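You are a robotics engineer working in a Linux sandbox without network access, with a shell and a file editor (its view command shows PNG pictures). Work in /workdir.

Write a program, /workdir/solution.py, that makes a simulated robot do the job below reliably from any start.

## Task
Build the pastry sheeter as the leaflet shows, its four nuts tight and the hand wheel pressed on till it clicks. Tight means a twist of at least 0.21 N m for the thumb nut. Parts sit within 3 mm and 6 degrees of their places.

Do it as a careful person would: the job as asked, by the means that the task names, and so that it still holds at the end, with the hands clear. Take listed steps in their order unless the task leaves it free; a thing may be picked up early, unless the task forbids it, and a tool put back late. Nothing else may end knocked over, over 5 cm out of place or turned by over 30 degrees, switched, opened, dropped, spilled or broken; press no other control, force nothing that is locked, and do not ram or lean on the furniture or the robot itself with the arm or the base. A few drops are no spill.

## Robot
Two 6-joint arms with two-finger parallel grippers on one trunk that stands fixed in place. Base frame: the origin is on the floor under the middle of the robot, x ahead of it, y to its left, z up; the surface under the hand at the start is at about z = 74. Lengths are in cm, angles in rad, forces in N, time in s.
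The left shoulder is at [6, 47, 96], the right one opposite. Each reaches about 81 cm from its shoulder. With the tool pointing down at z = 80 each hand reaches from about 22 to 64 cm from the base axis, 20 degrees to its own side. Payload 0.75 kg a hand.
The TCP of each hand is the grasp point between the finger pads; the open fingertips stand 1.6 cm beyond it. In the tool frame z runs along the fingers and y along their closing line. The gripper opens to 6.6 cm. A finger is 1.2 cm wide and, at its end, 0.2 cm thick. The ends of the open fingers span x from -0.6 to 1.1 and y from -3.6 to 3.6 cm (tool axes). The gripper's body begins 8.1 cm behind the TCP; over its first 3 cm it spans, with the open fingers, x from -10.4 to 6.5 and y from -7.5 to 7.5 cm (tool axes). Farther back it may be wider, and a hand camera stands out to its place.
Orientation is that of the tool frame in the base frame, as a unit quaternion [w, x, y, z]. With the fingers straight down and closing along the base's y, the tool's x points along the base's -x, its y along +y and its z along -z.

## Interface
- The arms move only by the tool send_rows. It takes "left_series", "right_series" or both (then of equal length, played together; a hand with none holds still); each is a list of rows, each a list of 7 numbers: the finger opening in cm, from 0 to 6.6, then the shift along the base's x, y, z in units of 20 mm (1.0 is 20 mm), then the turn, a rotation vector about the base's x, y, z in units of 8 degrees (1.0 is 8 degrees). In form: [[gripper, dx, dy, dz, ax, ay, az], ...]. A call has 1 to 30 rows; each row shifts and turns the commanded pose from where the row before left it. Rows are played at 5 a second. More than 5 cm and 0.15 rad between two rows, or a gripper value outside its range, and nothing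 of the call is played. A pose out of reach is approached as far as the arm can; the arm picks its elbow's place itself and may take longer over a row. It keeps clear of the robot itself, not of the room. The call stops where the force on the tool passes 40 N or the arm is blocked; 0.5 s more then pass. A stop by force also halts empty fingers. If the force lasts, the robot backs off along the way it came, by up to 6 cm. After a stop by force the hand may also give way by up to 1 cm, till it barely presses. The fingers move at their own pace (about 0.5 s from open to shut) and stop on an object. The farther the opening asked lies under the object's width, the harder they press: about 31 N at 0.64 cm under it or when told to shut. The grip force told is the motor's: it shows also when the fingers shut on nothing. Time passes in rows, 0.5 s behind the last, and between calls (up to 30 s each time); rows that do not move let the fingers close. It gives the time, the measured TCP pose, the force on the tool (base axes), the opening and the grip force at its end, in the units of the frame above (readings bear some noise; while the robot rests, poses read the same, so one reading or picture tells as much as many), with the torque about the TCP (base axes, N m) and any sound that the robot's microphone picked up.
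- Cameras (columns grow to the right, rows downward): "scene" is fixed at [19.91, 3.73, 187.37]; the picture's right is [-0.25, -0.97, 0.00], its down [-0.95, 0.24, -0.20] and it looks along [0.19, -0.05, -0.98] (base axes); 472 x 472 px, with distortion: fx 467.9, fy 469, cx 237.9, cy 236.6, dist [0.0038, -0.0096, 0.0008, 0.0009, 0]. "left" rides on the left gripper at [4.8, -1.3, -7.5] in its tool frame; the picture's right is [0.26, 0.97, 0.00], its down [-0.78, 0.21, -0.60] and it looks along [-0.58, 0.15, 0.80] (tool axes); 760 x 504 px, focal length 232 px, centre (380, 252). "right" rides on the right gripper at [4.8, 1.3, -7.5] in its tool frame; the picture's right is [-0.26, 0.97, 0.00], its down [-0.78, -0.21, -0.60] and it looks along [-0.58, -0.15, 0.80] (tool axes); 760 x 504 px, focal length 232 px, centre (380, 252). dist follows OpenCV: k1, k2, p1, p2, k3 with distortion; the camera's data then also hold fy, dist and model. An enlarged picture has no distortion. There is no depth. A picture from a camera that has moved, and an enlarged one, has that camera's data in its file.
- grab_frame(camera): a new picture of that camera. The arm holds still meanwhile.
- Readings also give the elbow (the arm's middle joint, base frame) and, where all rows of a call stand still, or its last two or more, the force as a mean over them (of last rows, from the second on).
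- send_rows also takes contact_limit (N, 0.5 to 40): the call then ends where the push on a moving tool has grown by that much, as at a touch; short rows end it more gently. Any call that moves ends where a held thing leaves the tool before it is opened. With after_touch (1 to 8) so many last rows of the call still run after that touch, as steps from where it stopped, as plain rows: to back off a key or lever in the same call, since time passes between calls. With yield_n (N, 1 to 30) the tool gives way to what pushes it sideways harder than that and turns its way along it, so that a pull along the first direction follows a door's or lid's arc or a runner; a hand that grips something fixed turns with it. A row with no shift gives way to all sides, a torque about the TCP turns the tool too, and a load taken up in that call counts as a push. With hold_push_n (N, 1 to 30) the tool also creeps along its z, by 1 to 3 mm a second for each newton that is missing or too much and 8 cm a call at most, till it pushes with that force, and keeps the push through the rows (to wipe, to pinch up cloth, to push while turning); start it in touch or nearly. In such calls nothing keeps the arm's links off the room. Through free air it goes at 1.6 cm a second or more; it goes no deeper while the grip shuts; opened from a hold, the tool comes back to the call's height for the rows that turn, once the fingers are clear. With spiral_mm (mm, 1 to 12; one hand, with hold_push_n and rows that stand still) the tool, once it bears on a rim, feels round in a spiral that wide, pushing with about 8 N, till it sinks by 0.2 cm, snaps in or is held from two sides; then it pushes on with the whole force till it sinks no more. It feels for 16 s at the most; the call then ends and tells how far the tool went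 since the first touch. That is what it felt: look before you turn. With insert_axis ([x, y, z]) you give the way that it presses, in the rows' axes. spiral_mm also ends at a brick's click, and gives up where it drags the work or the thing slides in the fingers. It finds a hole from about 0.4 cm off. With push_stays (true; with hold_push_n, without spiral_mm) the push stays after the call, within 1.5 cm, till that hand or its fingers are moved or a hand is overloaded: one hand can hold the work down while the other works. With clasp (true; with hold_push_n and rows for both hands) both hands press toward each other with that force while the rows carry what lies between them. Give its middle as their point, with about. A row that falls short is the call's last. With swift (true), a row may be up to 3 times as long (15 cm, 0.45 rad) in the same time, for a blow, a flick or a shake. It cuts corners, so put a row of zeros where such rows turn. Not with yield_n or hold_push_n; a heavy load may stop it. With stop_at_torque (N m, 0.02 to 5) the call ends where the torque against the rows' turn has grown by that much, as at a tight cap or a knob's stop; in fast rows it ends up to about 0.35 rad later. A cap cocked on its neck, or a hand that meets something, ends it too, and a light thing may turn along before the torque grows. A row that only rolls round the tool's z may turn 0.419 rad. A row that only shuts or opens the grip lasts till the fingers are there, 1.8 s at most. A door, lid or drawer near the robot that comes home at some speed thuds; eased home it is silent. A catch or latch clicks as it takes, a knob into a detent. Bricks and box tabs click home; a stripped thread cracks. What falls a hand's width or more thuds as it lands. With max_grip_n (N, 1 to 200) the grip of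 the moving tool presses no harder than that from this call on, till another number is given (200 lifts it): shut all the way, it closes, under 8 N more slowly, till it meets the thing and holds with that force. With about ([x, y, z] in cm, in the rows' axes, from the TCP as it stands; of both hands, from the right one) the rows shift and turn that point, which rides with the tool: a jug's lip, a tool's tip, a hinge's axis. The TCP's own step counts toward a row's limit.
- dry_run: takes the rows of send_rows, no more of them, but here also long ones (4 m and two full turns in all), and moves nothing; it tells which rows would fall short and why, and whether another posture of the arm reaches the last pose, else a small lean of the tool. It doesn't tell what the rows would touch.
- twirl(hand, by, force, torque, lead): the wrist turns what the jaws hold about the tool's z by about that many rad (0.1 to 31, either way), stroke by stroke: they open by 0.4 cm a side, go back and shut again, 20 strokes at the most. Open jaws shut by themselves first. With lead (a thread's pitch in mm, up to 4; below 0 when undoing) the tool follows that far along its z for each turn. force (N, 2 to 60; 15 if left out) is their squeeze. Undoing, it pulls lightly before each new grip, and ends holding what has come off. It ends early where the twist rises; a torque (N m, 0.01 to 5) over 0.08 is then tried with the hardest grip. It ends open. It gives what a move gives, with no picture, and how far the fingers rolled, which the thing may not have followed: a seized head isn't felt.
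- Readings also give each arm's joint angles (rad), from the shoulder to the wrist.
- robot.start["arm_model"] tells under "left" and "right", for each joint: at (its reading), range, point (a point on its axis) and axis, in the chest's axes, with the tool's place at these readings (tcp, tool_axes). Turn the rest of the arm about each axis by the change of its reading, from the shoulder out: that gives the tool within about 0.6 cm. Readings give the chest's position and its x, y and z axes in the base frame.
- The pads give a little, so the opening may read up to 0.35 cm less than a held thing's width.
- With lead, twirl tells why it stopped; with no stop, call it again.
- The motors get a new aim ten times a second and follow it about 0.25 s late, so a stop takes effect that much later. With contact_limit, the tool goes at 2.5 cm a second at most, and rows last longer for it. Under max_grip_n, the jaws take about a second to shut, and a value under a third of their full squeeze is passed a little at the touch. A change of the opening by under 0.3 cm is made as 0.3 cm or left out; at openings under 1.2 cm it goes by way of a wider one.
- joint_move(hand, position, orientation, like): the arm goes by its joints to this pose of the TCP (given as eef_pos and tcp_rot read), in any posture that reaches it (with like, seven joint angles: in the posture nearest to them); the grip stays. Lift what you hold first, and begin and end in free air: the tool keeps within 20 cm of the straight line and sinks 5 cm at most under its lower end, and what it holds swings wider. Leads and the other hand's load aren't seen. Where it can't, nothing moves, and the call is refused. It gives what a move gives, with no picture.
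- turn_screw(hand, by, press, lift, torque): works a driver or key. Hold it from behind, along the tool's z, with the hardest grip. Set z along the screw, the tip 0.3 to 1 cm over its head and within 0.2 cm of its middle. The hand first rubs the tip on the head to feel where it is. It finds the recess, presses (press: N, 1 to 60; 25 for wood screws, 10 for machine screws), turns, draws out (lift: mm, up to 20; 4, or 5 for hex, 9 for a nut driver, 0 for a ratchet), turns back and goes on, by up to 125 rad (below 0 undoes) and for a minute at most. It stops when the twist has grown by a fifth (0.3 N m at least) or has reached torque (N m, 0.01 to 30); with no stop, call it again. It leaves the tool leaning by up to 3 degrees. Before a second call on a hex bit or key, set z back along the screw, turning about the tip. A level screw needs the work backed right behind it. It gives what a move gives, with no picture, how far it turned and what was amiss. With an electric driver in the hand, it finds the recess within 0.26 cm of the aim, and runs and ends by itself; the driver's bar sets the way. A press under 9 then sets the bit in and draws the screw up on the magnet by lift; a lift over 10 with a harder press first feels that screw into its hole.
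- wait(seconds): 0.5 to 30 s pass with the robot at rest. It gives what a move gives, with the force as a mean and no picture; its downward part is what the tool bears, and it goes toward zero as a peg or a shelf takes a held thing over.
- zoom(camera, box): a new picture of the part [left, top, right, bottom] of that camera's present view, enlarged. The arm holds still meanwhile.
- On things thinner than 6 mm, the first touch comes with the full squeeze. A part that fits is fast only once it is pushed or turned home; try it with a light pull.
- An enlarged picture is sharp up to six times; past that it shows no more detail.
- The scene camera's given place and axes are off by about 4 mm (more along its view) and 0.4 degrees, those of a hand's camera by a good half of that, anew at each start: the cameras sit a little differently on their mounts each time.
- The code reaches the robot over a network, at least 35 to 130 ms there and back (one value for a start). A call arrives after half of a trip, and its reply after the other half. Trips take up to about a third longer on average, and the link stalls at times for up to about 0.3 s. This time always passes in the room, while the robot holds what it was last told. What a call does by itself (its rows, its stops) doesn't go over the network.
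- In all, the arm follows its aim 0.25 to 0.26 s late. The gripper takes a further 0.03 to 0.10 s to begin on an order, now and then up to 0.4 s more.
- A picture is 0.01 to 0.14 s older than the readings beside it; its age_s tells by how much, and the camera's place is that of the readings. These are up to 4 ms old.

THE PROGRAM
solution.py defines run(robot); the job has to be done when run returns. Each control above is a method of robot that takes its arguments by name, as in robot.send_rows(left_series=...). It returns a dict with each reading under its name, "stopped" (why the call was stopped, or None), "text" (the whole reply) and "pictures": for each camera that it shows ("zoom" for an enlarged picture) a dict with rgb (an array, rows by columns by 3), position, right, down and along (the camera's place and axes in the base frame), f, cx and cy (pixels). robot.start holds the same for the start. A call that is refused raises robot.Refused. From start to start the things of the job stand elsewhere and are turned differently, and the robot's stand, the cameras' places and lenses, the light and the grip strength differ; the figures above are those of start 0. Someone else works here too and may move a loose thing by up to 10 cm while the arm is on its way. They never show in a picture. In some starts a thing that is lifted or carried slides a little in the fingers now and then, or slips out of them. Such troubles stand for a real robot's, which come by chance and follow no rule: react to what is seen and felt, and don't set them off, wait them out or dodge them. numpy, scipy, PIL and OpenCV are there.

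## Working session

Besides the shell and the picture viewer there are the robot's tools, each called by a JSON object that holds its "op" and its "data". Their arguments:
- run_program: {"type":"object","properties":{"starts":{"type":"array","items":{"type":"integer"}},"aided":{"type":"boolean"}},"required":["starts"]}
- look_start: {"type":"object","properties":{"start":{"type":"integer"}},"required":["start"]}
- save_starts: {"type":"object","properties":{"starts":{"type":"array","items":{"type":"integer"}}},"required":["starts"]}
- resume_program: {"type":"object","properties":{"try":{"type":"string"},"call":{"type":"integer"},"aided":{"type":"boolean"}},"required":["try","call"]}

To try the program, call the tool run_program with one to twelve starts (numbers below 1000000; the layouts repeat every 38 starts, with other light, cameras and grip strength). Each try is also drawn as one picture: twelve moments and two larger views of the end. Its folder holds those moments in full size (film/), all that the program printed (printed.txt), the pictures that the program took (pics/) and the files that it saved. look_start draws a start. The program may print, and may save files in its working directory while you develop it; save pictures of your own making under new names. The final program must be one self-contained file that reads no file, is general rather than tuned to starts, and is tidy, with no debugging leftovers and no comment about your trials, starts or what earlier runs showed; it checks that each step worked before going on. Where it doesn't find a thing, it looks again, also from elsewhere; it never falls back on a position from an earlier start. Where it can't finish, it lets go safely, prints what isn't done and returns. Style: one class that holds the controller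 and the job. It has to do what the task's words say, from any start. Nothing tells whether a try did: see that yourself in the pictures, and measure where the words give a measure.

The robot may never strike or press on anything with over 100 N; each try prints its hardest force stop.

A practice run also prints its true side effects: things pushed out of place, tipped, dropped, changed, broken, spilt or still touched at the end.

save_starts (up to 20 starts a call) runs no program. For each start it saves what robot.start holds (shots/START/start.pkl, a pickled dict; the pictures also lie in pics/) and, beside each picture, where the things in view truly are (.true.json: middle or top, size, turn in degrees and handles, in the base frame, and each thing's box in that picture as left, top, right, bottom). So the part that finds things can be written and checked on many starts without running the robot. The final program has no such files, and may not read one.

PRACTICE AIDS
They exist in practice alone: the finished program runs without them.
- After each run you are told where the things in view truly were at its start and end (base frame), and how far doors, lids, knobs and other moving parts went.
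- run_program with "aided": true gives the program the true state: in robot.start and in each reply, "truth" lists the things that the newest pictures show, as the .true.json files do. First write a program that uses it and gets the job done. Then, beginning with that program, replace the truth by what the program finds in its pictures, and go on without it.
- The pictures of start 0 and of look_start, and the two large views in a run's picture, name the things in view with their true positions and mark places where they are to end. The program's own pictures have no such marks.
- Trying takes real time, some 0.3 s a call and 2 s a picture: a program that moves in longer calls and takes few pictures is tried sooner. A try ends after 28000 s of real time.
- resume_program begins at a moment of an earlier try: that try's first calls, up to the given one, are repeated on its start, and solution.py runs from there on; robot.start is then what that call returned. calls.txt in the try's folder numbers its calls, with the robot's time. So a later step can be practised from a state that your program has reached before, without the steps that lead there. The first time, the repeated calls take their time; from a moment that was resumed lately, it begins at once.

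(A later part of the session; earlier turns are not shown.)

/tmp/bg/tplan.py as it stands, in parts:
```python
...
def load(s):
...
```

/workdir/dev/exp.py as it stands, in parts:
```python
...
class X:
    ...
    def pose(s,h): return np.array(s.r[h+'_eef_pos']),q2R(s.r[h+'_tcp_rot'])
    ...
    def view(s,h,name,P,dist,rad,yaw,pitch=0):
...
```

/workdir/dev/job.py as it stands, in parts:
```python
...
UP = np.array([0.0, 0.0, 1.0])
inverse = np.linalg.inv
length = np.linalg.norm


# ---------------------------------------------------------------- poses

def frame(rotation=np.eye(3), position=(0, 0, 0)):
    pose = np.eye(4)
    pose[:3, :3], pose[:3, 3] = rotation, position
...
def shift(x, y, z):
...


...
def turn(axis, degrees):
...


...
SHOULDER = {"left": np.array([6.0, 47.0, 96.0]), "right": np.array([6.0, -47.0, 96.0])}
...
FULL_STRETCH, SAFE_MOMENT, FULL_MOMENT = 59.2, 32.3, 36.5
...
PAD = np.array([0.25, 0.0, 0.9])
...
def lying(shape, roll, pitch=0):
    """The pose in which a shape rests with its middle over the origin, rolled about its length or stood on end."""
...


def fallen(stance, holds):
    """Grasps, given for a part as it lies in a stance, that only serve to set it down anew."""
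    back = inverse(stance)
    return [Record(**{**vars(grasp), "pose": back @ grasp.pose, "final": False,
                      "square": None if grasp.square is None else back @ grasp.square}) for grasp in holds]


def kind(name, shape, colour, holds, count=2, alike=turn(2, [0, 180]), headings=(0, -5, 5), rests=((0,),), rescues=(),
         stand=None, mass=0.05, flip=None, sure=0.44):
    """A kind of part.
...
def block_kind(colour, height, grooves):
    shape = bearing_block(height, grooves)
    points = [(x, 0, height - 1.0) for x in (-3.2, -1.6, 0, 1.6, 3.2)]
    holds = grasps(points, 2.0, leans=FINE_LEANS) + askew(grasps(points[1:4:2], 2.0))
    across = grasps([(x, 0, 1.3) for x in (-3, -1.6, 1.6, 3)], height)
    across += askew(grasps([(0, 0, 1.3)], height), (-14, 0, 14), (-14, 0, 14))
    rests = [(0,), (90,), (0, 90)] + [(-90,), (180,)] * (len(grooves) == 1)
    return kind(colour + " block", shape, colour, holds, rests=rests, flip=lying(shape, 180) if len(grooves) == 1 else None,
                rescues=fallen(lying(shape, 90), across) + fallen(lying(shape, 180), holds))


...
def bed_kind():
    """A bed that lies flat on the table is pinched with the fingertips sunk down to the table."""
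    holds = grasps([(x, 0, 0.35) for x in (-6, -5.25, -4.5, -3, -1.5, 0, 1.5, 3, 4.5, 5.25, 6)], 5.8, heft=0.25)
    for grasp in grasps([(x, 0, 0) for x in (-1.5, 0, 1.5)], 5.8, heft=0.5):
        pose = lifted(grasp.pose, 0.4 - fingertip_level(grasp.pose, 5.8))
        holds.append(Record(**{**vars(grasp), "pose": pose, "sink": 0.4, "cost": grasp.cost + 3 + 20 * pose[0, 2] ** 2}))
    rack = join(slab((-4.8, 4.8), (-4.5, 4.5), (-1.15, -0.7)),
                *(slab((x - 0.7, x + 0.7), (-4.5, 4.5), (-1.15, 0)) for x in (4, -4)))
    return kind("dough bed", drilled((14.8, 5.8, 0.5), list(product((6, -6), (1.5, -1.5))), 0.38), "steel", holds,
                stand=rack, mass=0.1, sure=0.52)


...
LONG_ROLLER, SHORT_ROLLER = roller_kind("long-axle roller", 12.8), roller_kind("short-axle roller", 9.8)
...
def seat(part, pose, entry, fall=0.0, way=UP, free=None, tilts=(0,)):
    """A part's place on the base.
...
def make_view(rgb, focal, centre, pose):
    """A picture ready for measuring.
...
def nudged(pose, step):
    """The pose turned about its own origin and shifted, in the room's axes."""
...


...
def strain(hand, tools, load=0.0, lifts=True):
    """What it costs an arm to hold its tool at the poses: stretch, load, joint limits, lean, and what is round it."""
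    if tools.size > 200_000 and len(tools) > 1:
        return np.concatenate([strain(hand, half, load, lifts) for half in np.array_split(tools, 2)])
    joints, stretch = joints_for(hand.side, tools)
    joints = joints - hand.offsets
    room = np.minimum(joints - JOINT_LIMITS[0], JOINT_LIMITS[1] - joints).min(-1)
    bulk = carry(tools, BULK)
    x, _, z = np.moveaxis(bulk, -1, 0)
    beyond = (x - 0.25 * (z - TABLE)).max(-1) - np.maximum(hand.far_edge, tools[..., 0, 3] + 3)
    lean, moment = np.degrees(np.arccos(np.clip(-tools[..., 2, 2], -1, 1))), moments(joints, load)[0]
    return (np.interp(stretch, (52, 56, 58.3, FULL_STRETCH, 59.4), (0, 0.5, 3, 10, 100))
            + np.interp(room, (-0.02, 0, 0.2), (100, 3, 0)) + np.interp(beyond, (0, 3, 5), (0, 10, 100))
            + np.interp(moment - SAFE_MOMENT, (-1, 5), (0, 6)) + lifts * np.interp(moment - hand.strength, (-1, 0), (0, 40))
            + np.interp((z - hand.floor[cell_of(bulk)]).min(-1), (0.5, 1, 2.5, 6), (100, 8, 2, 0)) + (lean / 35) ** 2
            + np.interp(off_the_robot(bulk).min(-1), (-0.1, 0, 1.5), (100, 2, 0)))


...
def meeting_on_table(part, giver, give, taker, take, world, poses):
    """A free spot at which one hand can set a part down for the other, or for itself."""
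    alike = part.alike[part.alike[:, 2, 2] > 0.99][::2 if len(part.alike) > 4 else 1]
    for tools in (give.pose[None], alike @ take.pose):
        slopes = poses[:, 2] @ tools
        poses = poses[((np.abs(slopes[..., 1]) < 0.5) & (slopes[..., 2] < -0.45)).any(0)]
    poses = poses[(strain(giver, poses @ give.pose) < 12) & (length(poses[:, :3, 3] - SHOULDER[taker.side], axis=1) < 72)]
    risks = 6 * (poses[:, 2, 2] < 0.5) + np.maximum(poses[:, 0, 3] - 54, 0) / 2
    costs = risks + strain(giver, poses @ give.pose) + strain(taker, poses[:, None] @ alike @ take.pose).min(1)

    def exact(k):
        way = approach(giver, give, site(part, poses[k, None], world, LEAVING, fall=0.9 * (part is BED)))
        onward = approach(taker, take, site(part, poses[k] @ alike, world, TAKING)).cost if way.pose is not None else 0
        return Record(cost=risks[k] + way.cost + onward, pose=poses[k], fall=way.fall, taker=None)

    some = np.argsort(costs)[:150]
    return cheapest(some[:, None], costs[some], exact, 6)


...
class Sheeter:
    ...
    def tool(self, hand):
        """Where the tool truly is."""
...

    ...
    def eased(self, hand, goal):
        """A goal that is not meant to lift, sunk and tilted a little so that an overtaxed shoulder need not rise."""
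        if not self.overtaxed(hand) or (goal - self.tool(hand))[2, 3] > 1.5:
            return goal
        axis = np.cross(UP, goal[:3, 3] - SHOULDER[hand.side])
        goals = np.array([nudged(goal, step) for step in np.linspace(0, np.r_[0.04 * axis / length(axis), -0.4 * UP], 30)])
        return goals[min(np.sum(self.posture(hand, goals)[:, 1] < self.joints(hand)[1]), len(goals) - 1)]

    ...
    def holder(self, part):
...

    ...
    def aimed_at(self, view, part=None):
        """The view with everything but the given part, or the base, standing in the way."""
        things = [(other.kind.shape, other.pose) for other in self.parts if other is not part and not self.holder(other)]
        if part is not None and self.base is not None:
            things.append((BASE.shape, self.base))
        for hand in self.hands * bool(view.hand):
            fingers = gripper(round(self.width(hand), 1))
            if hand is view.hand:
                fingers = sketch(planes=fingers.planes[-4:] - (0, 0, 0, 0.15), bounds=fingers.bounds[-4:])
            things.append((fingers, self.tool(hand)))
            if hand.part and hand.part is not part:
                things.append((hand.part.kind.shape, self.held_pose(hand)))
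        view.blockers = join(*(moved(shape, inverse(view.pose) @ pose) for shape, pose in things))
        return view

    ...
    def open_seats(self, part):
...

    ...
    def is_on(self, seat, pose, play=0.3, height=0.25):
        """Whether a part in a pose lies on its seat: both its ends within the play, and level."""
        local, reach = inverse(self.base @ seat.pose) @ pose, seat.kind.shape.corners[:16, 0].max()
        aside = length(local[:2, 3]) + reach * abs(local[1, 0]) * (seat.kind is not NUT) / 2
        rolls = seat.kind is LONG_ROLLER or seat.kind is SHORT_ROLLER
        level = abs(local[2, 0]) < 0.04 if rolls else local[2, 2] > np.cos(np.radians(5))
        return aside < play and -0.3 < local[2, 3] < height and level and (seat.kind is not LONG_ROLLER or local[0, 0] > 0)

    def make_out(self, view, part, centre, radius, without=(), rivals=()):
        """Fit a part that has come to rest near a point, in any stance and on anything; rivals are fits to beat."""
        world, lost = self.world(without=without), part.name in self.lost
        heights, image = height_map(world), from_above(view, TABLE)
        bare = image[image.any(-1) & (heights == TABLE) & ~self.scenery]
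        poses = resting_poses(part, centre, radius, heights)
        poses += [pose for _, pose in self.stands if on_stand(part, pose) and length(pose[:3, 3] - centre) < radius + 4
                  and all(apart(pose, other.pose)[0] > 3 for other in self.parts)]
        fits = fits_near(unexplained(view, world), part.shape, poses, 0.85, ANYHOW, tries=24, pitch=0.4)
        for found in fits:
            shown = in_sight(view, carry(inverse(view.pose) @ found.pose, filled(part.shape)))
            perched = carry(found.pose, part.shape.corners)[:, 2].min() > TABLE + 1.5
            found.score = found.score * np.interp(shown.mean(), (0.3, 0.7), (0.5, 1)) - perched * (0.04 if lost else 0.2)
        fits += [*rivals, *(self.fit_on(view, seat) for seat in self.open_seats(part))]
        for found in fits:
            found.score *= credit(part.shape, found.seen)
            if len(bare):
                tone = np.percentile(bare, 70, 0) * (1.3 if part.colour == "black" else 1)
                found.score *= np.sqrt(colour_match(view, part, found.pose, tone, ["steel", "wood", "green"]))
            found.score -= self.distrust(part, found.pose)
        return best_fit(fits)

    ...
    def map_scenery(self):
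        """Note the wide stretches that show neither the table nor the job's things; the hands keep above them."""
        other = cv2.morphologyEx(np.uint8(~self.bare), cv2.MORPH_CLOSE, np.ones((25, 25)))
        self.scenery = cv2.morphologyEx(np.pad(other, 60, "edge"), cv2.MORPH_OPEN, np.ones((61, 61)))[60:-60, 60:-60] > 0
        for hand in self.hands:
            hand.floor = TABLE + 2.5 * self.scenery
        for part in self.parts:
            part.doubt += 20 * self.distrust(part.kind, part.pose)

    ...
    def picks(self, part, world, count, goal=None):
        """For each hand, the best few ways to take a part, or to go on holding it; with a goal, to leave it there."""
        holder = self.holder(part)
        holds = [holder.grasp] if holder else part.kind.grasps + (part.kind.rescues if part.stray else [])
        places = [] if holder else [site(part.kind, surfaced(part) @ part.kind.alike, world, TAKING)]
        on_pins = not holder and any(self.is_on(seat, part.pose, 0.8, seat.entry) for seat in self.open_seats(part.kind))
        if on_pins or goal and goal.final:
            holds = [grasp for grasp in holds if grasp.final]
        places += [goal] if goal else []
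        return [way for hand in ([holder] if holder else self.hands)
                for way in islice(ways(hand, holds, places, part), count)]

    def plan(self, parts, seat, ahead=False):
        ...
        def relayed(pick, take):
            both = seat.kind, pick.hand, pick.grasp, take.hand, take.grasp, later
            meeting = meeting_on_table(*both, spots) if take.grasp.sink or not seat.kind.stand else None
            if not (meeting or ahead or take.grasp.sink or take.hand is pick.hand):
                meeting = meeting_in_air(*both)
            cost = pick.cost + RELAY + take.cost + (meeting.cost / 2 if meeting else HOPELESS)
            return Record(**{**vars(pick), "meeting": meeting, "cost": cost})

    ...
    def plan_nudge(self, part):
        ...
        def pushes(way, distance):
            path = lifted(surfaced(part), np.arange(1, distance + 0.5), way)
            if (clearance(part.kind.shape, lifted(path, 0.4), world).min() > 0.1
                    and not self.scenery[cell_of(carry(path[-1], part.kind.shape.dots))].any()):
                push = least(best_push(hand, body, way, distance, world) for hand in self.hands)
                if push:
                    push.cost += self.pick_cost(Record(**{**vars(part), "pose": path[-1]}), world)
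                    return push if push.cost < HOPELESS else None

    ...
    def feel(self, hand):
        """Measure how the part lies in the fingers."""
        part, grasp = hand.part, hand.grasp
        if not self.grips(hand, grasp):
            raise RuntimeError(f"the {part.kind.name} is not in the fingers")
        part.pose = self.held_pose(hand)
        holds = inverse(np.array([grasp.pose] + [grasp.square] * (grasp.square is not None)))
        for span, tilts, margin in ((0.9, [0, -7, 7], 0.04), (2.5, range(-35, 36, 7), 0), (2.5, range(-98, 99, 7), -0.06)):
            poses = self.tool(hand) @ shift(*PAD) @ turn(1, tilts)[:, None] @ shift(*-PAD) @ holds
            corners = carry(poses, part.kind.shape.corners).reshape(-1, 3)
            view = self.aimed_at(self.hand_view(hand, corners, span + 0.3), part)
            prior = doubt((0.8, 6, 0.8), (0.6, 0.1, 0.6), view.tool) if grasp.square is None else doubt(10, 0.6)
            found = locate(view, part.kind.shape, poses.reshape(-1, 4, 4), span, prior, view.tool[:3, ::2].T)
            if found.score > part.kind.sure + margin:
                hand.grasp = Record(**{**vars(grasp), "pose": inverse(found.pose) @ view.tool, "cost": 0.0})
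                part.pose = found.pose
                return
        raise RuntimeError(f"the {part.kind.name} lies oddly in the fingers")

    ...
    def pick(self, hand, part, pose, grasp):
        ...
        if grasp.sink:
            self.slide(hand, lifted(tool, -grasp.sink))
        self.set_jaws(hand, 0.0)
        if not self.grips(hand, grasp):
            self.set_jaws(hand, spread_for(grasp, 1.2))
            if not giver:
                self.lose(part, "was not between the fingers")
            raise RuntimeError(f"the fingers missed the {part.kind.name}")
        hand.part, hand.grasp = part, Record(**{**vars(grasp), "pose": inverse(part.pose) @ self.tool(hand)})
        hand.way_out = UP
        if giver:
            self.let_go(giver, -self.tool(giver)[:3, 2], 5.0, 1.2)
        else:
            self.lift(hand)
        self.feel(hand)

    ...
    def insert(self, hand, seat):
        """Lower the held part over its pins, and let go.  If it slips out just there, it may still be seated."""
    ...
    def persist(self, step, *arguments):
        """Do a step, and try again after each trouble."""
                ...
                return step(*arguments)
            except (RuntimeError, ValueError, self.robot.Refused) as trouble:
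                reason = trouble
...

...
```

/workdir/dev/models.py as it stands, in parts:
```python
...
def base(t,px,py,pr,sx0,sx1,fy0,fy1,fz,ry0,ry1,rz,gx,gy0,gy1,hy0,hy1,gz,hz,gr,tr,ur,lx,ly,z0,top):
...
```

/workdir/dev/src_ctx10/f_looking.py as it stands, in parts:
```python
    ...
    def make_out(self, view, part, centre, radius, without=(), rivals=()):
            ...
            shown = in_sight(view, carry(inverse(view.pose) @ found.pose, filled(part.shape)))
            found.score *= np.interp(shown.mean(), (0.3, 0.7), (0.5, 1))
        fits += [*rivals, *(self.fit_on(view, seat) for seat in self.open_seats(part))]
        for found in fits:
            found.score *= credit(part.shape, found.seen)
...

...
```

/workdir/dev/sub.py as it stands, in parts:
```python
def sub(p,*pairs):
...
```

```bash
cd /workdir && cat src/c_vision.py; cat dev/main_flow.py; cat dev/ev.sh
```

```text
# ---------------------------------------------------------------- pictures

def camera_pose(picture):
    u, _, v = np.linalg.svd(np.c_[picture["right"], picture["down"], picture["along"]])
    return frame(u @ v, picture["position"])


def make_view(rgb, focal, centre, pose):
    """A picture ready for measuring.

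    Its blockers, in the camera's axes, hide whatever lies behind them; worth is what an edge counts for, by its
    direction, row and column.
    """
    image = cv2.GaussianBlur(rgb.astype(np.float32), (0, 0), 0.9)
    grain = length(image[::3, 2:] - image[::3, :-2], axis=2)
    return Record(rgb=rgb, image=image, focal=focal, centre=np.array(centre) - 0.5, pose=pose, blockers=sketch(),
                  size=np.array(rgb.shape[1::-1]), noise=max(0.25, np.median(grain[grain > 0])), fields={},
                  worth=np.broadcast_to(np.float32(1), (8, *rgb.shape[:2])), hand=None)


def pixels(view, points):
    """Where points, given in the camera's axes, appear."""
    return points[..., :2] / np.maximum(points[..., 2:], 0.1) * view.focal + view.centre


def sample(image, places):
    return cv2.remap(image, places.astype(np.float32), None, cv2.INTER_LINEAR, borderMode=cv2.BORDER_REPLICATE)


def hidden(points, shape):
    """Which points lie behind the shape's solids; both are in the camera's axes."""
    rays = points / length(points, axis=1, keepdims=True)
    middles, radii = shape.bounds[:, :3], shape.bounds[:, 3]
    point, body = np.nonzero((middles ** 2).sum(1) - np.maximum(rays @ middles.T, 0) ** 2 < radii ** 2)
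    planes = shape.planes[body]
    slope = np.einsum("ijk,ik->ij", planes[..., :3], points[point]) + 1e-9
    crossing = -(planes[..., 3] + 0.02) / slope
    enters, leaves = np.where(slope < 0, crossing, 0).max(1), np.where(slope > 0, crossing, 1).min(1)
    behind = np.zeros(len(points), bool)
    behind[point[np.maximum(enters, 0) < np.minimum(leaves, 1)]] = True
    return behind


def in_sight(view, points):
    """Which points, given in the camera's axes, the view shows."""
    places = pixels(view, points)
    return (points[:, 2] > 2) & ((places > 0) & (places < view.size)).all(1) & ~hidden(points, view.blockers)


def visible_edges(view, shape, pose):
    """The edge points of a shape that the view shows, with their pixels and their normals there."""
    local = moved(shape, inverse(view.pose) @ pose)
    sideways = np.cross(local.tangents, -local.points)
    distance = length(sideways, axis=1, keepdims=True) + 1e-9
    sideways /= distance
    radii = local.radii[:, None]
    sine = np.minimum(np.abs(radii) / distance, 1)
    points = (local.points + radii * sideways * np.sqrt(1 - sine ** 2)
              + np.abs(radii) * sine * np.cross(sideways, local.tangents))
    places, depth = pixels(view, points), np.maximum(points[:, 2:], 0.1)
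    along = local.tangents[:, :2] - points[:, :2] * local.tangents[:, 2:] / depth
    foreshortening = length(along, axis=1)
    shown = np.flatnonzero((depth[:, 0] > 2) & (foreshortening > 0.15) & (local.weights > 0)
                           & (places > 3).all(1) & (places < view.size - 4).all(1))
    for blockers in (local, view.blockers):
        shown = shown[~hidden(points[shown], blockers)]
    along = along[shown] / foreshortening[shown, None]
    return Record(points=points[shown], places=places[shown], along=along, normals=along[:, ::-1] * (-1, 1),
                  weights=local.weights[shown], span=0.12 * view.focal * foreshortening[shown] / depth[shown, 0],
                  directions=np.rint(np.arctan2(along[:, 0], -along[:, 1]) / np.pi * 8).astype(int) % 8)


def unexplained(view, world):
    """The view in which the edges of known things count for little."""
    edges, worth = visible_edges(view, world, np.eye(4)), view.worth.copy()
    widths = np.clip(0.4 * view.focal / edges.points[:, 2], 5, 30).astype(int)
    for place, step, width, k in zip(edges.places, edges.along * edges.span[:, None], widths, edges.directions):
        for layer in (k - 1, k, k - 7):
            cv2.line(worth[layer], np.int32(place - step), np.int32(place + step), 0.25, width)
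    return Record(**{**vars(view), "worth": worth, "fields": {}})


def edge_peaks(view, edges, reach):
    """Offsets and strengths of the picture's edges across each edge point."""
    steps = np.arange(-reach - 2, reach + 3)
    width = np.linspace(-1, 1, 5)[:, None] * (edges.along * np.clip(edges.span, 0.7, 4)[:, None])[:, None]
    grid = (edges.places[:, None] + steps[:, None] * edges.normals[:, None])[:, :, None] + width[:, None]
    profile = sample(view.image, grid.reshape(len(grid), -1, 2)).reshape(len(grid), -1, 5, 3).mean(2)
    slope = length(profile[:, 2:] - profile[:, :-2], axis=2)
    before, here, after = slope[:, :-2], slope[:, 1:-1], slope[:, 2:]
    peak = (here > before) & (here >= after)
    offsets = steps[2:-2] + np.where(peak, 0.5 * (before - after) / np.minimum(before - 2 * here + after, -1e-6), 0)
    strength = np.where(peak, np.maximum(here - 1.2 * view.noise, 0), 0)
    return offsets, strength / (strength + 4 * view.noise + 3)


def doubt(turns, shifts, axes=np.eye(4)):
    """Weight matrix of a pose known to so many degrees and cm about and along the given axes."""
    both = np.kron(np.eye(2), axes[:3, :3])
    return both @ np.diag(np.r_[np.radians(turns) * np.ones(3), shifts * np.ones(3)] ** -2.0) @ both.T


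def nudged(pose, step):
    """The pose turned about its own origin and shifted, in the room's axes."""
    return frame(to_pose(step)[:3, :3] @ pose[:3, :3], pose[:3, 3] + step[3:])


def step_between(a, b):
    return np.r_[to_vector(b @ inverse(a))[:3], b[:3, 3] - a[:3, 3]]


def fit(view, shape, pose, prior, reaches=(10, 5, 3), expected=None):
    """Draw a shape onto the picture's edges.  The score is the share of its edges that were found."""
    expected = pose if expected is None else expected
    for reach in reaches:
        edges = visible_edges(view, shape, pose)
        if len(edges.points) < 15:
            return Record(pose=expected, score=0.0, seen=0, amount=0.0, weight=prior)
        offsets, strengths = edge_peaks(view, edges, reach)
        x, depth = edges.points, edges.points[:, 2:]
        pull = view.focal / depth * np.c_[edges.normals, -(edges.normals * x[:, :2]).sum(1, keepdims=True) / depth]
        pull = pull @ view.pose[:3, :3].T
        jacobian = np.c_[np.cross(carry(view.pose, x) - pose[:3, 3], pull), pull]
        back, step = step_between(pose, expected), np.zeros(6)
        for spread in np.geomspace(reach / 2, max(0.8, reach / 6), 6):
            belief = strengths * np.exp(-0.5 * ((offsets - (jacobian @ step)[:, None]) / spread) ** 2)
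            total = belief.sum(1)
            weighted = jacobian.T * (0.25 * edges.weights * total / (total + 0.15) / spread ** 2)
            weight = weighted @ jacobian + prior
            step = np.linalg.solve(weight, weighted @ ((belief * offsets).sum(1) / (total + 1e-9)) + prior @ back)
        pose = nudged(pose, step)
    found = (strengths * np.exp(-0.5 * ((offsets - (jacobian @ step)[:, None]) / 1.2) ** 2)).max(1)
    found *= view.worth[(edges.directions, *edges.places.T[::-1].astype(int))]
    return Record(pose=pose, score=np.average(found, weights=edges.weights), seen=len(found),
                  amount=edges.weights.sum(), weight=weight)


def edge_directions(image, noise):
    """Strength (0 to 1) and direction of the edge at each pixel."""
    gx, gy = cv2.Sobel(image, -1, 1, 0, scale=0.25), cv2.Sobel(image, -1, 0, 1, scale=0.25)
    doubled = (gx * gx - gy * gy).sum(2), 2 * (gx * gy).sum(2)
    strength = np.maximum(np.sqrt(np.hypot(*doubled)) - noise, 0)
    return strength / (strength + 4 * noise + 6), 0.5 * np.arctan2(doubled[1], doubled[0])


def edge_field(view, slack):
    """For each of eight directions, how strong an edge lies within slack pixels."""
    if slack not in view.fields:
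        image = cv2.GaussianBlur(view.image, (0, 0), 0.5 + slack / 5) * (1 + slack / 8)
        strength, angle = edge_directions(image, view.noise)
        disc = cv2.getStructuringElement(cv2.MORPH_ELLIPSE, (2 * slack + 1,) * 2)
        layers = (cv2.dilate(view.worth[k] * strength * np.cos(angle - k * np.pi / 8) ** 8, disc) for k in range(8))
        view.fields[slack] = np.stack([cv2.GaussianBlur(layer, (0, 0), 0.3 + slack / 2) for layer in layers])
    return view.fields[slack]


def credit(shape, seen):
    """How much a match counts when only so many of a shape's edge points are seen."""
    return np.interp(seen / len(shape.points), (0.05, 0.35), (0.4, 1))


def fits_near(view, shape, poses, span, prior, plane=np.eye(3)[:2], tries=4, pitch=0.15):
    """Fits of a shape that lies near one of the poses, shifted by up to span within the plane."""
    scale = view.focal / length(view.pose[:3, 3] - poses[0][:3, 3])
    pitch = max(pitch, 3 / scale, span / 20)
    slack = int(np.clip(round(0.6 * pitch * scale), 1, 10))
    field, ticks = edge_field(view, slack), np.arange(-int(span / pitch), int(span / pitch) + 1) * pitch
    shifts = np.stack(np.meshgrid(ticks, ticks), -1).reshape(-1, 2) @ plane
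    guesses = []
    for pose in poses:
        edges = visible_edges(view, shape, pose)
        if len(edges.points) < 15:
            continue
        some = np.linspace(0, len(edges.points) - 1, min(len(edges.points), 240)).astype(int)
        places = np.rint(pixels(view, edges.points[some] + (shifts @ view.pose[:3, :3])[:, None])).astype(int)
        places = np.clip(places, 0, view.size - 1)
        scores = field[edges.directions[some], places[..., 1], places[..., 0]].mean(1).reshape(len(ticks), -1)
        scores *= credit(shape, len(edges.points))
        tops = np.flatnonzero(scores >= cv2.dilate(scores, np.ones((3, 3))))
        guesses += [(scores.flat[k], shift(*shifts[k]) @ pose) for k in tops]
    guesses.sort(key=lambda guess: -guess[0])
    reaches = (5 * slack + 6, 3 * slack + 4, 7, 4, 3)
    return ([fit(view, shape, pose, prior, reaches) for _, pose in guesses[:tries]]
            or [Record(pose=poses[0], score=0.0, seen=0, amount=0.0, weight=prior)])


def best_fit(fits):
    return max(fits, key=lambda found: found.score)


def locate(*arguments, **options):
    return best_fit(fits_near(*arguments, **options))


# ---------------------------------------------------------------- finding parts on the table

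CELL = 0.2
GROUND = np.stack(np.meshgrid(*(np.arange(*span, CELL) for span in WORK_AREA), indexing="ij"), -1)
ON_TABLE, LEVEL, ANYHOW = doubt((0.6, 0.6, 20), (2, 2, 0.5)), doubt((0.5, 0.5, 10), (2, 2, 0.15)), doubt(8, 0.6)


def cell_of(points):
    cells = np.clip((points[..., :2] - GROUND[0, 0]) / CELL, 0, np.subtract(GROUND.shape[:2], 1))
    return tuple(np.moveaxis(cells.astype(int), -1, 0))


def from_above(view, height):
    """The work area as a map, taking all that is seen to lie at the given height."""
    places = pixels(view, carry(inverse(view.pose), np.dstack([GROUND, np.full(GROUND.shape[:2], height)])))
    return sample(view.image, places) * ((places > 0) & (places < view.size)).all(-1, keepdims=True)


def colours(image, table):
    """How much each pixel looks like each material, from 0 to 1, judged against the table's colour."""
    ratio = np.log((image + 4) / (table + 4))
    light, red, blue = ratio.mean(-1), ratio[..., 0] - ratio[..., 1], ratio[..., 2] - ratio[..., 1]
    grey = np.interp(np.hypot(red, blue), (0.15, 0.3), (1, 0))
    return {"red": np.interp(red - np.maximum(-blue, 0), (0.1, 0.35), (0, 1)),
            "yellow": np.interp(-blue - np.maximum(red, 0), (0.1, 0.35), (0, 1)),
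            "green": np.interp(-red, (0.08, 0.22), (0, 1)),
            "black": grey * np.interp(light, (-0.55, -0.2), (1, 0)),
            "white": grey * np.interp(light, (-0.8, -0.4, 0.15), (0, 0.5, 1)),
            "steel": grey * np.interp(light, (-1.4, -0.8), (0, 1)),
            "wood": np.interp(np.minimum(red, -blue), (0.04, 0.14), (0, 1)) * np.interp(red, (0.6, 0.8), (1, 0)),
            "table": grey * np.interp(light, (-0.65, -0.45, 0.3, 0.45), (0, 1, 1, 0))}


def outline(shape, pose, flatten, size):
    """A mask of what a shape covers; flatten takes points in the room to the mask's columns and rows."""
    mask = np.zeros(size, np.uint8)
    corners = np.rint(16 * flatten(carry(pose, shape.corners))).astype(np.int32)
    for polygon in corners.reshape(-1, 16, 2):
        cv2.fillConvexPoly(mask, cv2.convexHull(polygon), 255, cv2.LINE_AA, 4)
    return mask.astype(np.float32) / 255


def footprint(shape, pose, eye=(0, 0, 1e6)):
    """The map cells that a shape covers, seen from straight above or from a given place."""
    def flatten(points):
        ground = eye + (points - eye) * (TABLE - eye[2]) / (points[:, 2:] - eye[2])
        return (ground[:, :2] - GROUND[0, 0])[:, ::-1] / CELL
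    return outline(shape, pose, flatten, GROUND.shape[:2]) > 0.5


def filled_in(view, shape, other_view, other_shape):
    """A view in which what a shape hides is taken from a second view of the same camera, with its own shape."""
    shades = [outline(body, inverse(view.pose), lambda points: pixels(view, points), view.size[::-1])
              for body in (shape, other_shape)]
    share = cv2.GaussianBlur(np.float32(cv2.GaussianBlur(shades[0] - shades[1], (0, 0), 15) > 0.1), (0, 0), 5)
    return make_view(view.rgb + share[..., None] * (other_view.rgb - view.rgb), view.focal, view.centre + 0.5, view.pose)


def silhouette_kernels(shape, holes, pose, ray, level, half):
    """Weights for both edge layers, its own colour, the colour round it and its holes, of a shape seen along a ray."""
    mask, spots = (outline(body, pose, lambda p: (p - (p[:, 2:] - level) * ray / ray[2])[:, 1::-1] / CELL + half,
                           (2 * half + 1,) * 2) for body in (shape, holes))
    soft = cv2.GaussianBlur(mask, (0, 0), 1.2)
    gx, gy = cv2.Sobel(soft, -1, 1, 0), cv2.Sobel(soft, -1, 0, 1)
    slope = np.hypot(gx, gy) + 1e-6
    rim = cv2.dilate(mask, np.ones((7, 7))) - mask
    return ((gx * gx - gy * gy) / slope / slope.sum(), 2 * gx * gy / slope / slope.sum(),
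            0.5 * mask / mask.sum() - 0.15 * rim / rim.sum(), 0.4 * rim / rim.sum(),
            spots / max(spots.sum(), 1) * float(pose[2, 2] > 0.9))


def on_stand(part, pose):
    return part.stand is not None and abs(pose[2, 3] - TABLE - part.stances[0][2, 3]) < 0.5


def likely_places(view, part, rest, table, free):
    """Poses at which a part's silhouette and colour match the map, the best first."""
    body = sketch(planes=part.shape.planes[:1], corners=part.shape.corners[:16])
    corners = carry(rest, body.corners)
    level, extent = corners[:, 2].mean(), length(corners[:, :2], axis=1).max()
    image = from_above(view, level)
    strength, angle = edge_directions(image, 1.5 * view.noise)
    looks = colours(image, table)
    light = image.mean(-1) + 4
    dark_spots = 1 - light / cv2.morphologyEx(light, cv2.MORPH_CLOSE, np.ones((7, 7)))
    layers = np.float32([strength * np.cos(2 * angle), strength * np.sin(2 * angle), looks[part.colour],
                         looks["wood" if on_stand(part, rest) else "table"], dark_spots])
    holes = join(sketch(), *(rod((x, 0, 0), 2, 0.4, (2.3, 2.4)) for x in (2.8, -2.8) if part is WHITE))
    half = int((extent + np.ptp(corners[:, 2])) / CELL) + 5
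    layers = np.pad(layers, ((0, 0), (half, half), (half, half)))
    yaws = [0.0] if (part is NUT or part is WHEEL) and abs(rest[2, 2]) > 0.9 else np.arange(0, np.pi, 0.6 / extent)
    best, heading = np.zeros(free.shape), np.zeros(free.shape)
    rows, columns = 155, 150
    for i, j in product(range(0, free.shape[0], rows), range(0, free.shape[1], columns)):
        patch = np.s_[i:i + rows, j:j + columns]
        around = layers[:, i:i + rows + 2 * half, j:j + columns + 2 * half]
        if not (around[2, half:-half, half:-half] * free[patch] > 0.5).any():
            continue
        ray = np.r_[GROUND[patch].mean((0, 1)), level] - view.pose[:3, 3]
        for yaw in yaws:
            kernels = silhouette_kernels(body, holes, spin(2, yaw) @ rest, ray, level, half)
            score = sum(cv2.matchTemplate(layer, kernel, cv2.TM_CCORR) for layer, kernel in zip(around, kernels))
            heading[patch][score > best[patch]] = yaw
            best[patch] = np.maximum(best[patch], score)
    best *= free
    tops = np.argwhere((best >= cv2.dilate(best, np.ones((11, 11)))) & (best > 0.45))
    return [shift(*GROUND[i, j], 0) @ spin(2, heading[i, j]) @ rest
            for i, j in sorted(tops, key=lambda cell: -best[tuple(cell)])]


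def colour_match(view, part, pose, tone, ground):
    """How well a part shows its own colour, and one of the ground's colours round it; tone is the table's."""
    corners = part.shape.corners[:16]
    middle = corners.mean(0)
    spokes = np.r_[corners, (corners + np.roll(corners, 1, 0)) / 2, (corners + np.roll(corners, 8, 0)) / 2] - middle
    inner = (middle + spokes * np.linspace(0.3, 0.8, 4)[:, None, None]).reshape(-1, 3)
    outer = middle + spokes + 1.2 * spokes / length(spokes, axis=1, keepdims=True)
    shares = []
    for points, names in ((inner, [part.colour]), (outer, ground)):
        points = carry(inverse(view.pose) @ pose, points)
        shown = in_sight(view, points)
        looks = colours(sample(view.image, pixels(view, points)[None]), tone)
        shares.append(np.max([looks[name][0] for name in names], 0)[shown].sum() / max(shown.sum(), 1))
    return np.interp(shares[0], (0.1, 0.7), (0.3, 1)) * np.interp(shares[1], (0.1, 0.55), (0.5, 1))


def poses_round(pose, degrees):
    """The pose turned about the upright through its own origin."""
    return shift(*pose[:3, 3]) @ turn(2, list(degrees)) @ frame(pose[:3, :3])


def recognise(view, part, pose, table, span=0.8, headings=(0,)):
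    """Fit a part that rests near a pose; the score counts both its edges and its colour."""
    found = locate(view, part.shape, poses_round(pose, headings), span, ON_TABLE, tries=3)
    ground = ["table"] if not on_stand(part, pose) else ["table", "wood"] if part is BED else ["wood"]
    found.score *= colour_match(view, part, found.pose, table[cell_of(pose[:3, 3])], ground)
    return found


def height_map(world):
    heights = np.full(GROUND.shape[:2], TABLE, np.float32)
    for corners in sorted(world.corners.reshape(-1, 16, 3), key=lambda corners: corners[:, 2].max()):
        cv2.fillConvexPoly(heights, cv2.convexHull(np.int32(np.c_[cell_of(corners)[::-1]])), corners[:, 2].max())
    return heights


def resting_poses(part, centre, radius, heights):
    """Poses round a point in which a part would lie on, or lean against, whatever stands there."""
    ticks = np.arange(-radius, radius + 0.1, 1.5)
    spots = centre[:2] + [spot for spot in product(ticks, ticks) if length(spot) < radius + 1]
    rolls, pitches = np.mgrid[-48:49:8, -48:49:8].reshape(2, -1)
    tilts, middle, poses = np.hypot(rolls, pitches), part.shape.corners[:16].mean(0), []
    for stance, heading in product(part.stances[bool(part.stand):], range(0, 180 if len(part.alike) == 2 else 360, 12)):
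        leaning = turn(2, heading) @ turn(1, pitches) @ turn(0, rolls) @ frame(stance[:3, :3]) @ shift(*-middle)
        dots = carry(leaning, filled(part.shape)[::2])
        for spot in spots:
            levels = (heights[cell_of(dots[..., :2] + spot)] - dots[..., 2]).max(1)
            steady = levels[tilts == 0] <= levels[tilts < 12].min()
            lowest = np.argmin(levels + (1 if steady else 0.008) * tilts)
            poses.append(shift(*spot, levels[lowest]) @ leaning[lowest])
    return poses


def tell_apart(view, part, found):
    """The pose of a fit, or that of its look-alike if this explains more of the picture."""
    if part.flip is None:
        return found.pose
    fits = [fit(view, part.shape, pose, doubt(1, 0.1), (3,)) for pose in (found.pose, found.pose @ part.flip)]
    return max(fits, key=lambda other: (other.score - 0.45 * found.score) * other.amount).pose


def find(view, part, rest, count, table, free):
    """Fits of a kind of part on the map's free cells, the best first and none overlapping another."""
    fits = [recognise(view, part, pose, table, 1.2, part.headings)
            for pose in likely_places(view, part, rest, table, free)[:2 * count + 6]]
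    free, chosen = free.copy(), []
    for found in sorted(fits, key=lambda found: -found.score):
        mask = footprint(part.shape, found.pose)
        if found.score > 0.25 and mask.any() and free[mask].mean() > 0.8:
            free[mask] = False
            chosen.append(found)
    return chosen[:count]


def stub_evidence(view, pose):
    """How much the picture looks like an axle where a roller's long stub would be; over 1 if there is one."""
    grid = np.array(list(product(np.linspace(10.5, 12.4, 12), np.linspace(-1.1, 1.1, 15), (0,))))
    strip = sample(view.image, pixels(view, carry(inverse(view.pose) @ pose, grid)).reshape(12, 15, 2))
    return length(np.diff(np.median(np.log(strip + 10), 0), axis=0), axis=1).sum()


def counter_top(view):
    """Maps of the table's colour and of the cells that show bare table."""
    image = from_above(view, TABLE)
    middle = (np.abs(GROUND - (45, -8)) < (15, 42)).all(-1) & image.any(-1)
    typical = np.median(image[middle], 0) if middle.any() else np.full(3, 128.0)
    smooth = (colours(image, typical)["steel"] > 0.5) & (edge_directions(image, 1.5 * view.noise)[0] < 0.45)
    _, labels = cv2.connectedComponents(cv2.erode(smooth.astype(np.uint8), np.ones((3, 3))), connectivity=4)
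    sizes = np.bincount(labels[middle], minlength=labels.max() + 1)
    sizes[0] = 0
    bare = sizes[labels] > 0.15 * sizes.max()
    known = np.float32(np.dstack([image, np.ones(bare.shape)]) * bare[..., None])
    spread = cv2.GaussianBlur(known, (0, 0), 10) + 0.05 * cv2.GaussianBlur(known, (0, 0), 40) + 1e-4 * np.r_[typical, 1]
    return np.float32(spread[..., :3] / spread[..., 3:]), bare
import os; os.environ['OMP_NUM_THREADS']=os.environ['OPENBLAS_NUM_THREADS']='1'
import sys; sys.path.insert(0,'/workdir/dev')
from wrap import *
def run(robot):
    s,resumed=begin(robot)
    if resumed: s.get_ready=s.fetch_ahead=lambda:None
    try: s.build(); save(s,'end'); s.log('DONE cpu %.0f'%time.process_time())
    except Exception: traceback.print_exc(file=sys.stdout); s.log('FAILED cpu %.0f'%time.process_time())
#!/bin/sh
for d in /workdir/runs/$1*; do echo "== $(basename $d)"; grep 'rouble\|NUDGE\|PUSH\|MACHINE\|Giving\|FLIPPED\|HEARD\|STOP\|SHORT\|SEEK\|DONE\|FAILED\|Error\|INJECT\|MAKE_OUT\|survey.*r[0-9]' $d/log.txt | grep -v 'sank and bears\|raise \|injected\|thud\|rouble: stopped' | sed 's/send_rows stopped in//; s/  */ /g; s/; the commanded.*//' | cut -c1-${2:-110} | uniq -c | sed 's/^ *1 *//' | head -${3:-30}; done
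```

```bash
cd /workdir && cat > /tmp/e.py <<'E'
import sys; sys.path.insert(0,'/workdir/dev')
from sub import sub
sub('a_geometry.py',
('''length = np.linalg.norm

''','''length = np.linalg.norm


def changed(record, **fields):
    return Record(**{**vars(record), **fields})

'''))
sub('b_sheeter.py',
('''    return [Record(**{**vars(grasp), "pose": back @ grasp.pose, "final": False,
                      "square": None if grasp.square is None else back @ grasp.square}) for grasp in holds]''',
'''    return [changed(grasp, pose=back @ grasp.pose, square=None if grasp.square is None else back @ grasp.square,
                    final=False) for grasp in holds]'''),
('''    return kind(colour + " block", shape, colour, holds, rests=rests, flip=lying(shape, 180) if len(grooves) == 1 else None,
''','''    return kind(colour + " block", shape, colour, holds, rests=rests,
                flip=lying(shape, 180) if len(grooves) == 1 else None,
'''),
('''Record(**{**vars(grasp), "pose": pose, "sink": 0.4, "cost": grasp.cost + 3 + 20 * pose[0, 2] ** 2})''','''changed(grasp, pose=pose, sink=0.4, cost=grasp.cost + 3 + 20 * pose[0, 2] ** 2)'''))
sub('c_vision.py',
('''Record(**{**vars(view), "worth": worth, "fields": {}})''','changed(view, worth=worth, fields={})'),
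('''    return make_view(view.rgb + share[..., None] * (other_view.rgb - view.rgb), view.focal, view.centre + 0.5, view.pose)''',
'''    rgb = view.rgb + share[..., None] * (other_view.rgb - view.rgb)
    return make_view(rgb, view.focal, view.centre + 0.5, view.pose)'''))
sub('d_planning.py',
('''            + np.interp(moment - SAFE_MOMENT, (-1, 5), (0, 6)) + lifts * np.interp(moment - hand.strength, (-1, 0), (0, 40))
''','''            + np.interp(moment - SAFE_MOMENT, (-1, 5), (0, 6))
            + lifts * np.interp(moment - hand.strength, (-1, 0), (0, 40))
'''),
('''    poses = poses[(strain(giver, poses @ give.pose) < 12) & (length(poses[:, :3, 3] - SHOULDER[taker.side], axis=1) < 72)]
''','''    poses = poses[length(poses[:, :3, 3] - SHOULDER[taker.side], axis=1) < 72]
    poses = poses[strain(giver, poses @ give.pose) < 12]
'''))
sub('e_motion.py',
('''        goals = np.array([nudged(goal, step) for step in np.linspace(0, np.r_[0.04 * axis / length(axis), -0.4 * UP], 30)])
''','''        steps = np.linspace(0, np.r_[0.04 * axis / length(axis), -0.4 * UP], 30)
        goals = np.array([nudged(goal, step) for step in steps])
'''))
sub('f_looking.py',
('''        things = [(other.kind.shape, other.pose) for other in self.parts if other is not part and not self.holder(other)]
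''','''        things = [(other.kind.shape, other.pose) for other in self.parts if not (other is part or self.holder(other))]
'''),
('''        return aside < play and -0.3 < local[2, 3] < height and level and (seat.kind is not LONG_ROLLER or local[0, 0] > 0)
''','''        right_way_round = seat.kind is not LONG_ROLLER or local[0, 0] > 0
        return aside < play and -0.3 < local[2, 3] < height and level and right_way_round
'''),
('''            found.score = found.score * np.interp(shown.mean(), (0.3, 0.7), (0.5, 1)) - perched * (0.04 if lost else 0.2)
''','''            found.score *= np.interp(shown.mean(), (0.3, 0.7), (0.5, 1))
            found.score -= perched * (0.04 if lost else 0.2)
'''),
('''        self.scenery = cv2.morphologyEx(np.pad(other, 60, "edge"), cv2.MORPH_OPEN, np.ones((61, 61)))[60:-60, 60:-60] > 0
''','''        wide = cv2.morphologyEx(np.pad(other, 60, "edge"), cv2.MORPH_OPEN, np.ones((61, 61)))
        self.scenery = wide[60:-60, 60:-60] > 0
'''))
sub('g_choosing.py',
('''        on_pins = not holder and any(self.is_on(seat, part.pose, 0.8, seat.entry) for seat in self.open_seats(part.kind))
        if on_pins or goal and goal.final:''','''        on_pins = any(self.is_on(seat, part.pose, 0.8, seat.entry) for seat in self.open_seats(part.kind))
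        if on_pins and not holder or goal and goal.final:'''),
('''Record(**{**vars(pick), "meeting": meeting, "cost": cost})''','changed(pick, meeting=meeting, cost=cost)'),
('''Record(**{**vars(part), "pose": path[-1]})''','changed(part, pose=path[-1])'))
sub('h_job.py',
('''        for span, tilts, margin in ((0.9, [0, -7, 7], 0.04), (2.5, range(-35, 36, 7), 0), (2.5, range(-98, 99, 7), -0.06)):
            poses = self.tool(hand) @ shift(*PAD) @ turn(1, tilts)[:, None] @ shift(*-PAD) @ holds
''','''        for span, tilt, margin in ((0.9, 7, 0.04), (2.5, 35, 0), (2.5, 98, -0.06)):
            tilts = turn(1, sorted(range(-tilt, tilt + 1, 7), key=abs))
            poses = self.tool(hand) @ shift(*PAD) @ tilts[:, None] @ shift(*-PAD) @ holds
'''),
('''Record(**{**vars(grasp), "pose": inverse(found.pose) @ view.tool, "cost": 0.0})''','changed(grasp, pose=inverse(found.pose) @ view.tool, cost=0.0)'),
('''Record(**{**vars(grasp), "pose": inverse(part.pose) @ self.tool(hand)})''','changed(grasp, pose=inverse(part.pose) @ self.tool(hand))'),
("except (RuntimeError, ValueError, self.robot.Refused) as trouble","except (RuntimeError, ValueError, IndexError, cv2.error, self.robot.Refused) as trouble"))
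E
python3 /tmp/e.py && ./mk.sh && grep -n 'vars(' src/*.py; awk 'length>120' dev/job.py | wc -l; cat dev/tplan.py; export OMP_NUM_THREADS=1 OPENBLAS_NUM_THREADS=1; cd dev; python3 -c "
from tplan import *
for n in range(38):
    S=load(n); print(n,S.base[:2,3].round(1),'%.0f'%np.degrees(np.arctan2(*S.base[1::-1,0])),end=' | ')
"
```

```text
src/a_geometry.py:28:    return Record(**{**vars(record), **fields})
src/a_geometry.py:160:    return Record(**{name: np.concatenate([vars(s)[name] for s in shapes]) for name in vars(sketch())})
0
import sys,pickle,time,json,glob; sys.path.insert(0,'/workdir/dev')
from job import *
def load(s):
    import os
    f=f'/tmp/lay{s}.pkl'
    if not os.path.exists(f):
        S=load0(s); pickle.dump((S.base,S.bare,[(KINDS.index(p.kind) if 0 else [k.name for k in KINDS].index(p.kind.name),p.pose) for p in S.parts]),open(f,'wb'))
    S=Sheeter(Record(start=pickle.load(open(f'/workdir/shots/{s}/start.pkl','rb')))); S.base,S.bare,P=pickle.load(open(f,'rb'))
    S.parts=[Record(kind=KINDS[k],pose=T,seat=None,doubt=0.0,unsure=False) for k,T in P]; S.stands=[(p.kind.stand,p.pose) for p in S.parts if p.kind.stand]
    behind=np.abs(GROUND[0,:,1]-S.base[1,3])<25
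    for h in S.hands: h.far_edge=max(FAR_EDGE,np.percentile((GROUND[...,0]*S.bare).max(0)[behind],10)-2)
    S.map_scenery()
    for p in S.parts: p.doubt=0.0
    return S
def load0(s):
    st=pickle.load(open(f'/workdir/shots/{s}/start.pkl','rb')); S=Sheeter(Record(start=st))
    tr=json.load(open(f'/workdir/shots/{s}/pics/000_scene.true.json'))['things']
    key={'black':BLACK,'red ':RED,'white':WHITE,'long-':LONG_ROLLER,'short':SHORT_ROLLER,'bed':BED,'guide':GUIDE,'bridge':BRIDGE,'nut':NUT,'wheel':WHEEL}
    S.base=shift(*tr[0]['centre'][:2],74)@turn(2,tr[0]['yaw'])
    for t in tr[1:]:
        k=next((v for n,v in key.items() if n in t['name']),None)
        if k is None: continue
        yaw=t['yaw']+(90 if k.name.endswith(('block','guide','roller')) else 0)
        T=shift(*t['centre'][:2],74)@k.stances[0]@turn(2,yaw)
        S.parts.append(Record(kind=k,pose=T,seat=None,doubt=0.0,unsure=False))
        if k.stand: S.stands.append((k.stand,T))
    p=st['pictures']['scene']; v=make_view(cv2.resize(p['rgb'],None,fx=3,fy=3),p['f']*3,(p['cx']*3,p['cy']*3),camera_pose(p))
    for f in glob.glob(f'/workdir/runs/0*_start{s}/scene.pkl')[-1:]: v=make_view(*pickle.load(open(f,'rb')))
    table,S.bare=counter_top(v)
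    if not any(q.kind is WHEEL for q in S.parts):
        F=find(v,WHEEL,shift(0,0,74),1,table,np.ones(S.bare.shape,bool))
        if F and F[0].score>.4: S.parts.append(Record(kind=WHEEL,pose=upright(F[0].pose,74),seat=None,doubt=0.0,unsure=False))
    F=find(v,BASE,shift(0,0,74),1,table,np.ones(S.bare.shape,bool)); E=shift(*(S.base-F[0].pose)[:2,3],0) if F else np.eye(4); v.pose=E@v.pose
    for q in S.parts:
        if q.kind is WHEEL: q.pose=E@q.pose
    free=np.ones(S.bare.shape,bool)
    for sh,T in S.standing(): free[cv2.dilate(footprint(sh,T).astype(np.uint8),np.ones((9,9)))>0]=False
    n=4-sum(q.kind is NUT for q in S.parts); table,_=counter_top(v)
    for f in find(v,NUT,shift(0,0,74),n,table,free):
        if f.score>.42: S.parts.append(Record(kind=NUT,pose=upright(f.pose,74),seat=None,doubt=0.0,unsure=False))
    S.map_table(v); return S
def desc(g):
    z=g.pose[:3,2]; return '%+.1f/%+.0f%s'%(carry(g.pose,PAD[None])[0,0],np.degrees(np.arcsin(z[0] if abs(z[1])<.01 else np.hypot(*z[:2]))),'*' if g.width==5.4 else '')
if __name__=='__main__':
  for s in map(int,sys.argv[1:]):
    S=load(s); out=[]; t0=time.time()
    for seat in SEATS:
        parts=[p for p in S.parts if p.kind is seat.kind and p.seat is None]
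        if not parts: continue
        t=time.time(); P=S.plan(parts,seat)
        if P is None: out.append(seat.kind.name.split()[-1][:3].upper()+':NONE'); P=Record(part=parts[0])
        else:
            m=P.meeting; h,g=(m.taker,m.take) if m and m.taker else (P.hand,P.grasp); a=approach(h,g,S.seat_site(seat))
            if P.cost>7 or a.fall>2.5: out.append('%s %.0f %s%s%s%s'%(seat.kind.name[:2]+seat.kind.name.split()[-1][:2],P.cost,P.hand.side[0],desc(P.grasp),(' >%s%s%s'%('A' if m.taker else 'T',h.side[0],desc(g)) if m else ''),' f%.1f'%a.fall if a.fall else ''))
        P.part.pose=S.base@seat.pose; P.part.seat=seat
    print(s,'%.0fs'%(time.time()-t0),' | '.join(out),flush=True)
0 [46.4  2. ] -90 | 1 [ 47.  -12.5] -90 | 2 [42.  -7.5] -90 | 3 [42.   2.5] -90 | 4 [ 49.6 -11.5] -176 | 5 [ 42.  -17.5] -90 | 6 [42.   2.5] -90 | 7 [49.1  2. ] 87 | 8 [40.9 -2.5] -90 | 9 [ 51.5 -15. ] -3 | 10 [48.7 -3.2] -93 | 11 [46.9  2.2] -91 | 12 [ 41.9 -16.4] -87 | 13 [42.6 -8.3] -87 | 14 [41.5  3.1] -87 | 15 [46.1 -0.3] -87 | 16 [47.   7.5] -90 | 17 [48.6  2.5] 96 | 18 [42.5  3.5] -92 | 19 [42.  -2.5] -90 | 20 [42.   2.5] -90 | 21 [40.1 -5.3] -85 | 22 [50.1  1.2] -93 | 23 [46.7 12.6] -7 | 24 [47.2 -4.5] -88 | 25 [37.9  1.9] -94 | 26 [43.1  5.4] -88 | 27 [42.   7.5] -90 | 28 [42.  -7.5] -90 | 29 [43.2  6. ] -1 | 30 [47.   7.5] -90 | 31 [43.2 -1. ] -98 | 32 [52.1  0.5] 79 | 33 [42.6  7.9] 96 | 34 [ 48.3 -12.8] -92 | 35 [47.  12.5] -90 | 36 [45.4 -3.1] -88 | 37 [41.   5.9] -96 | 
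```

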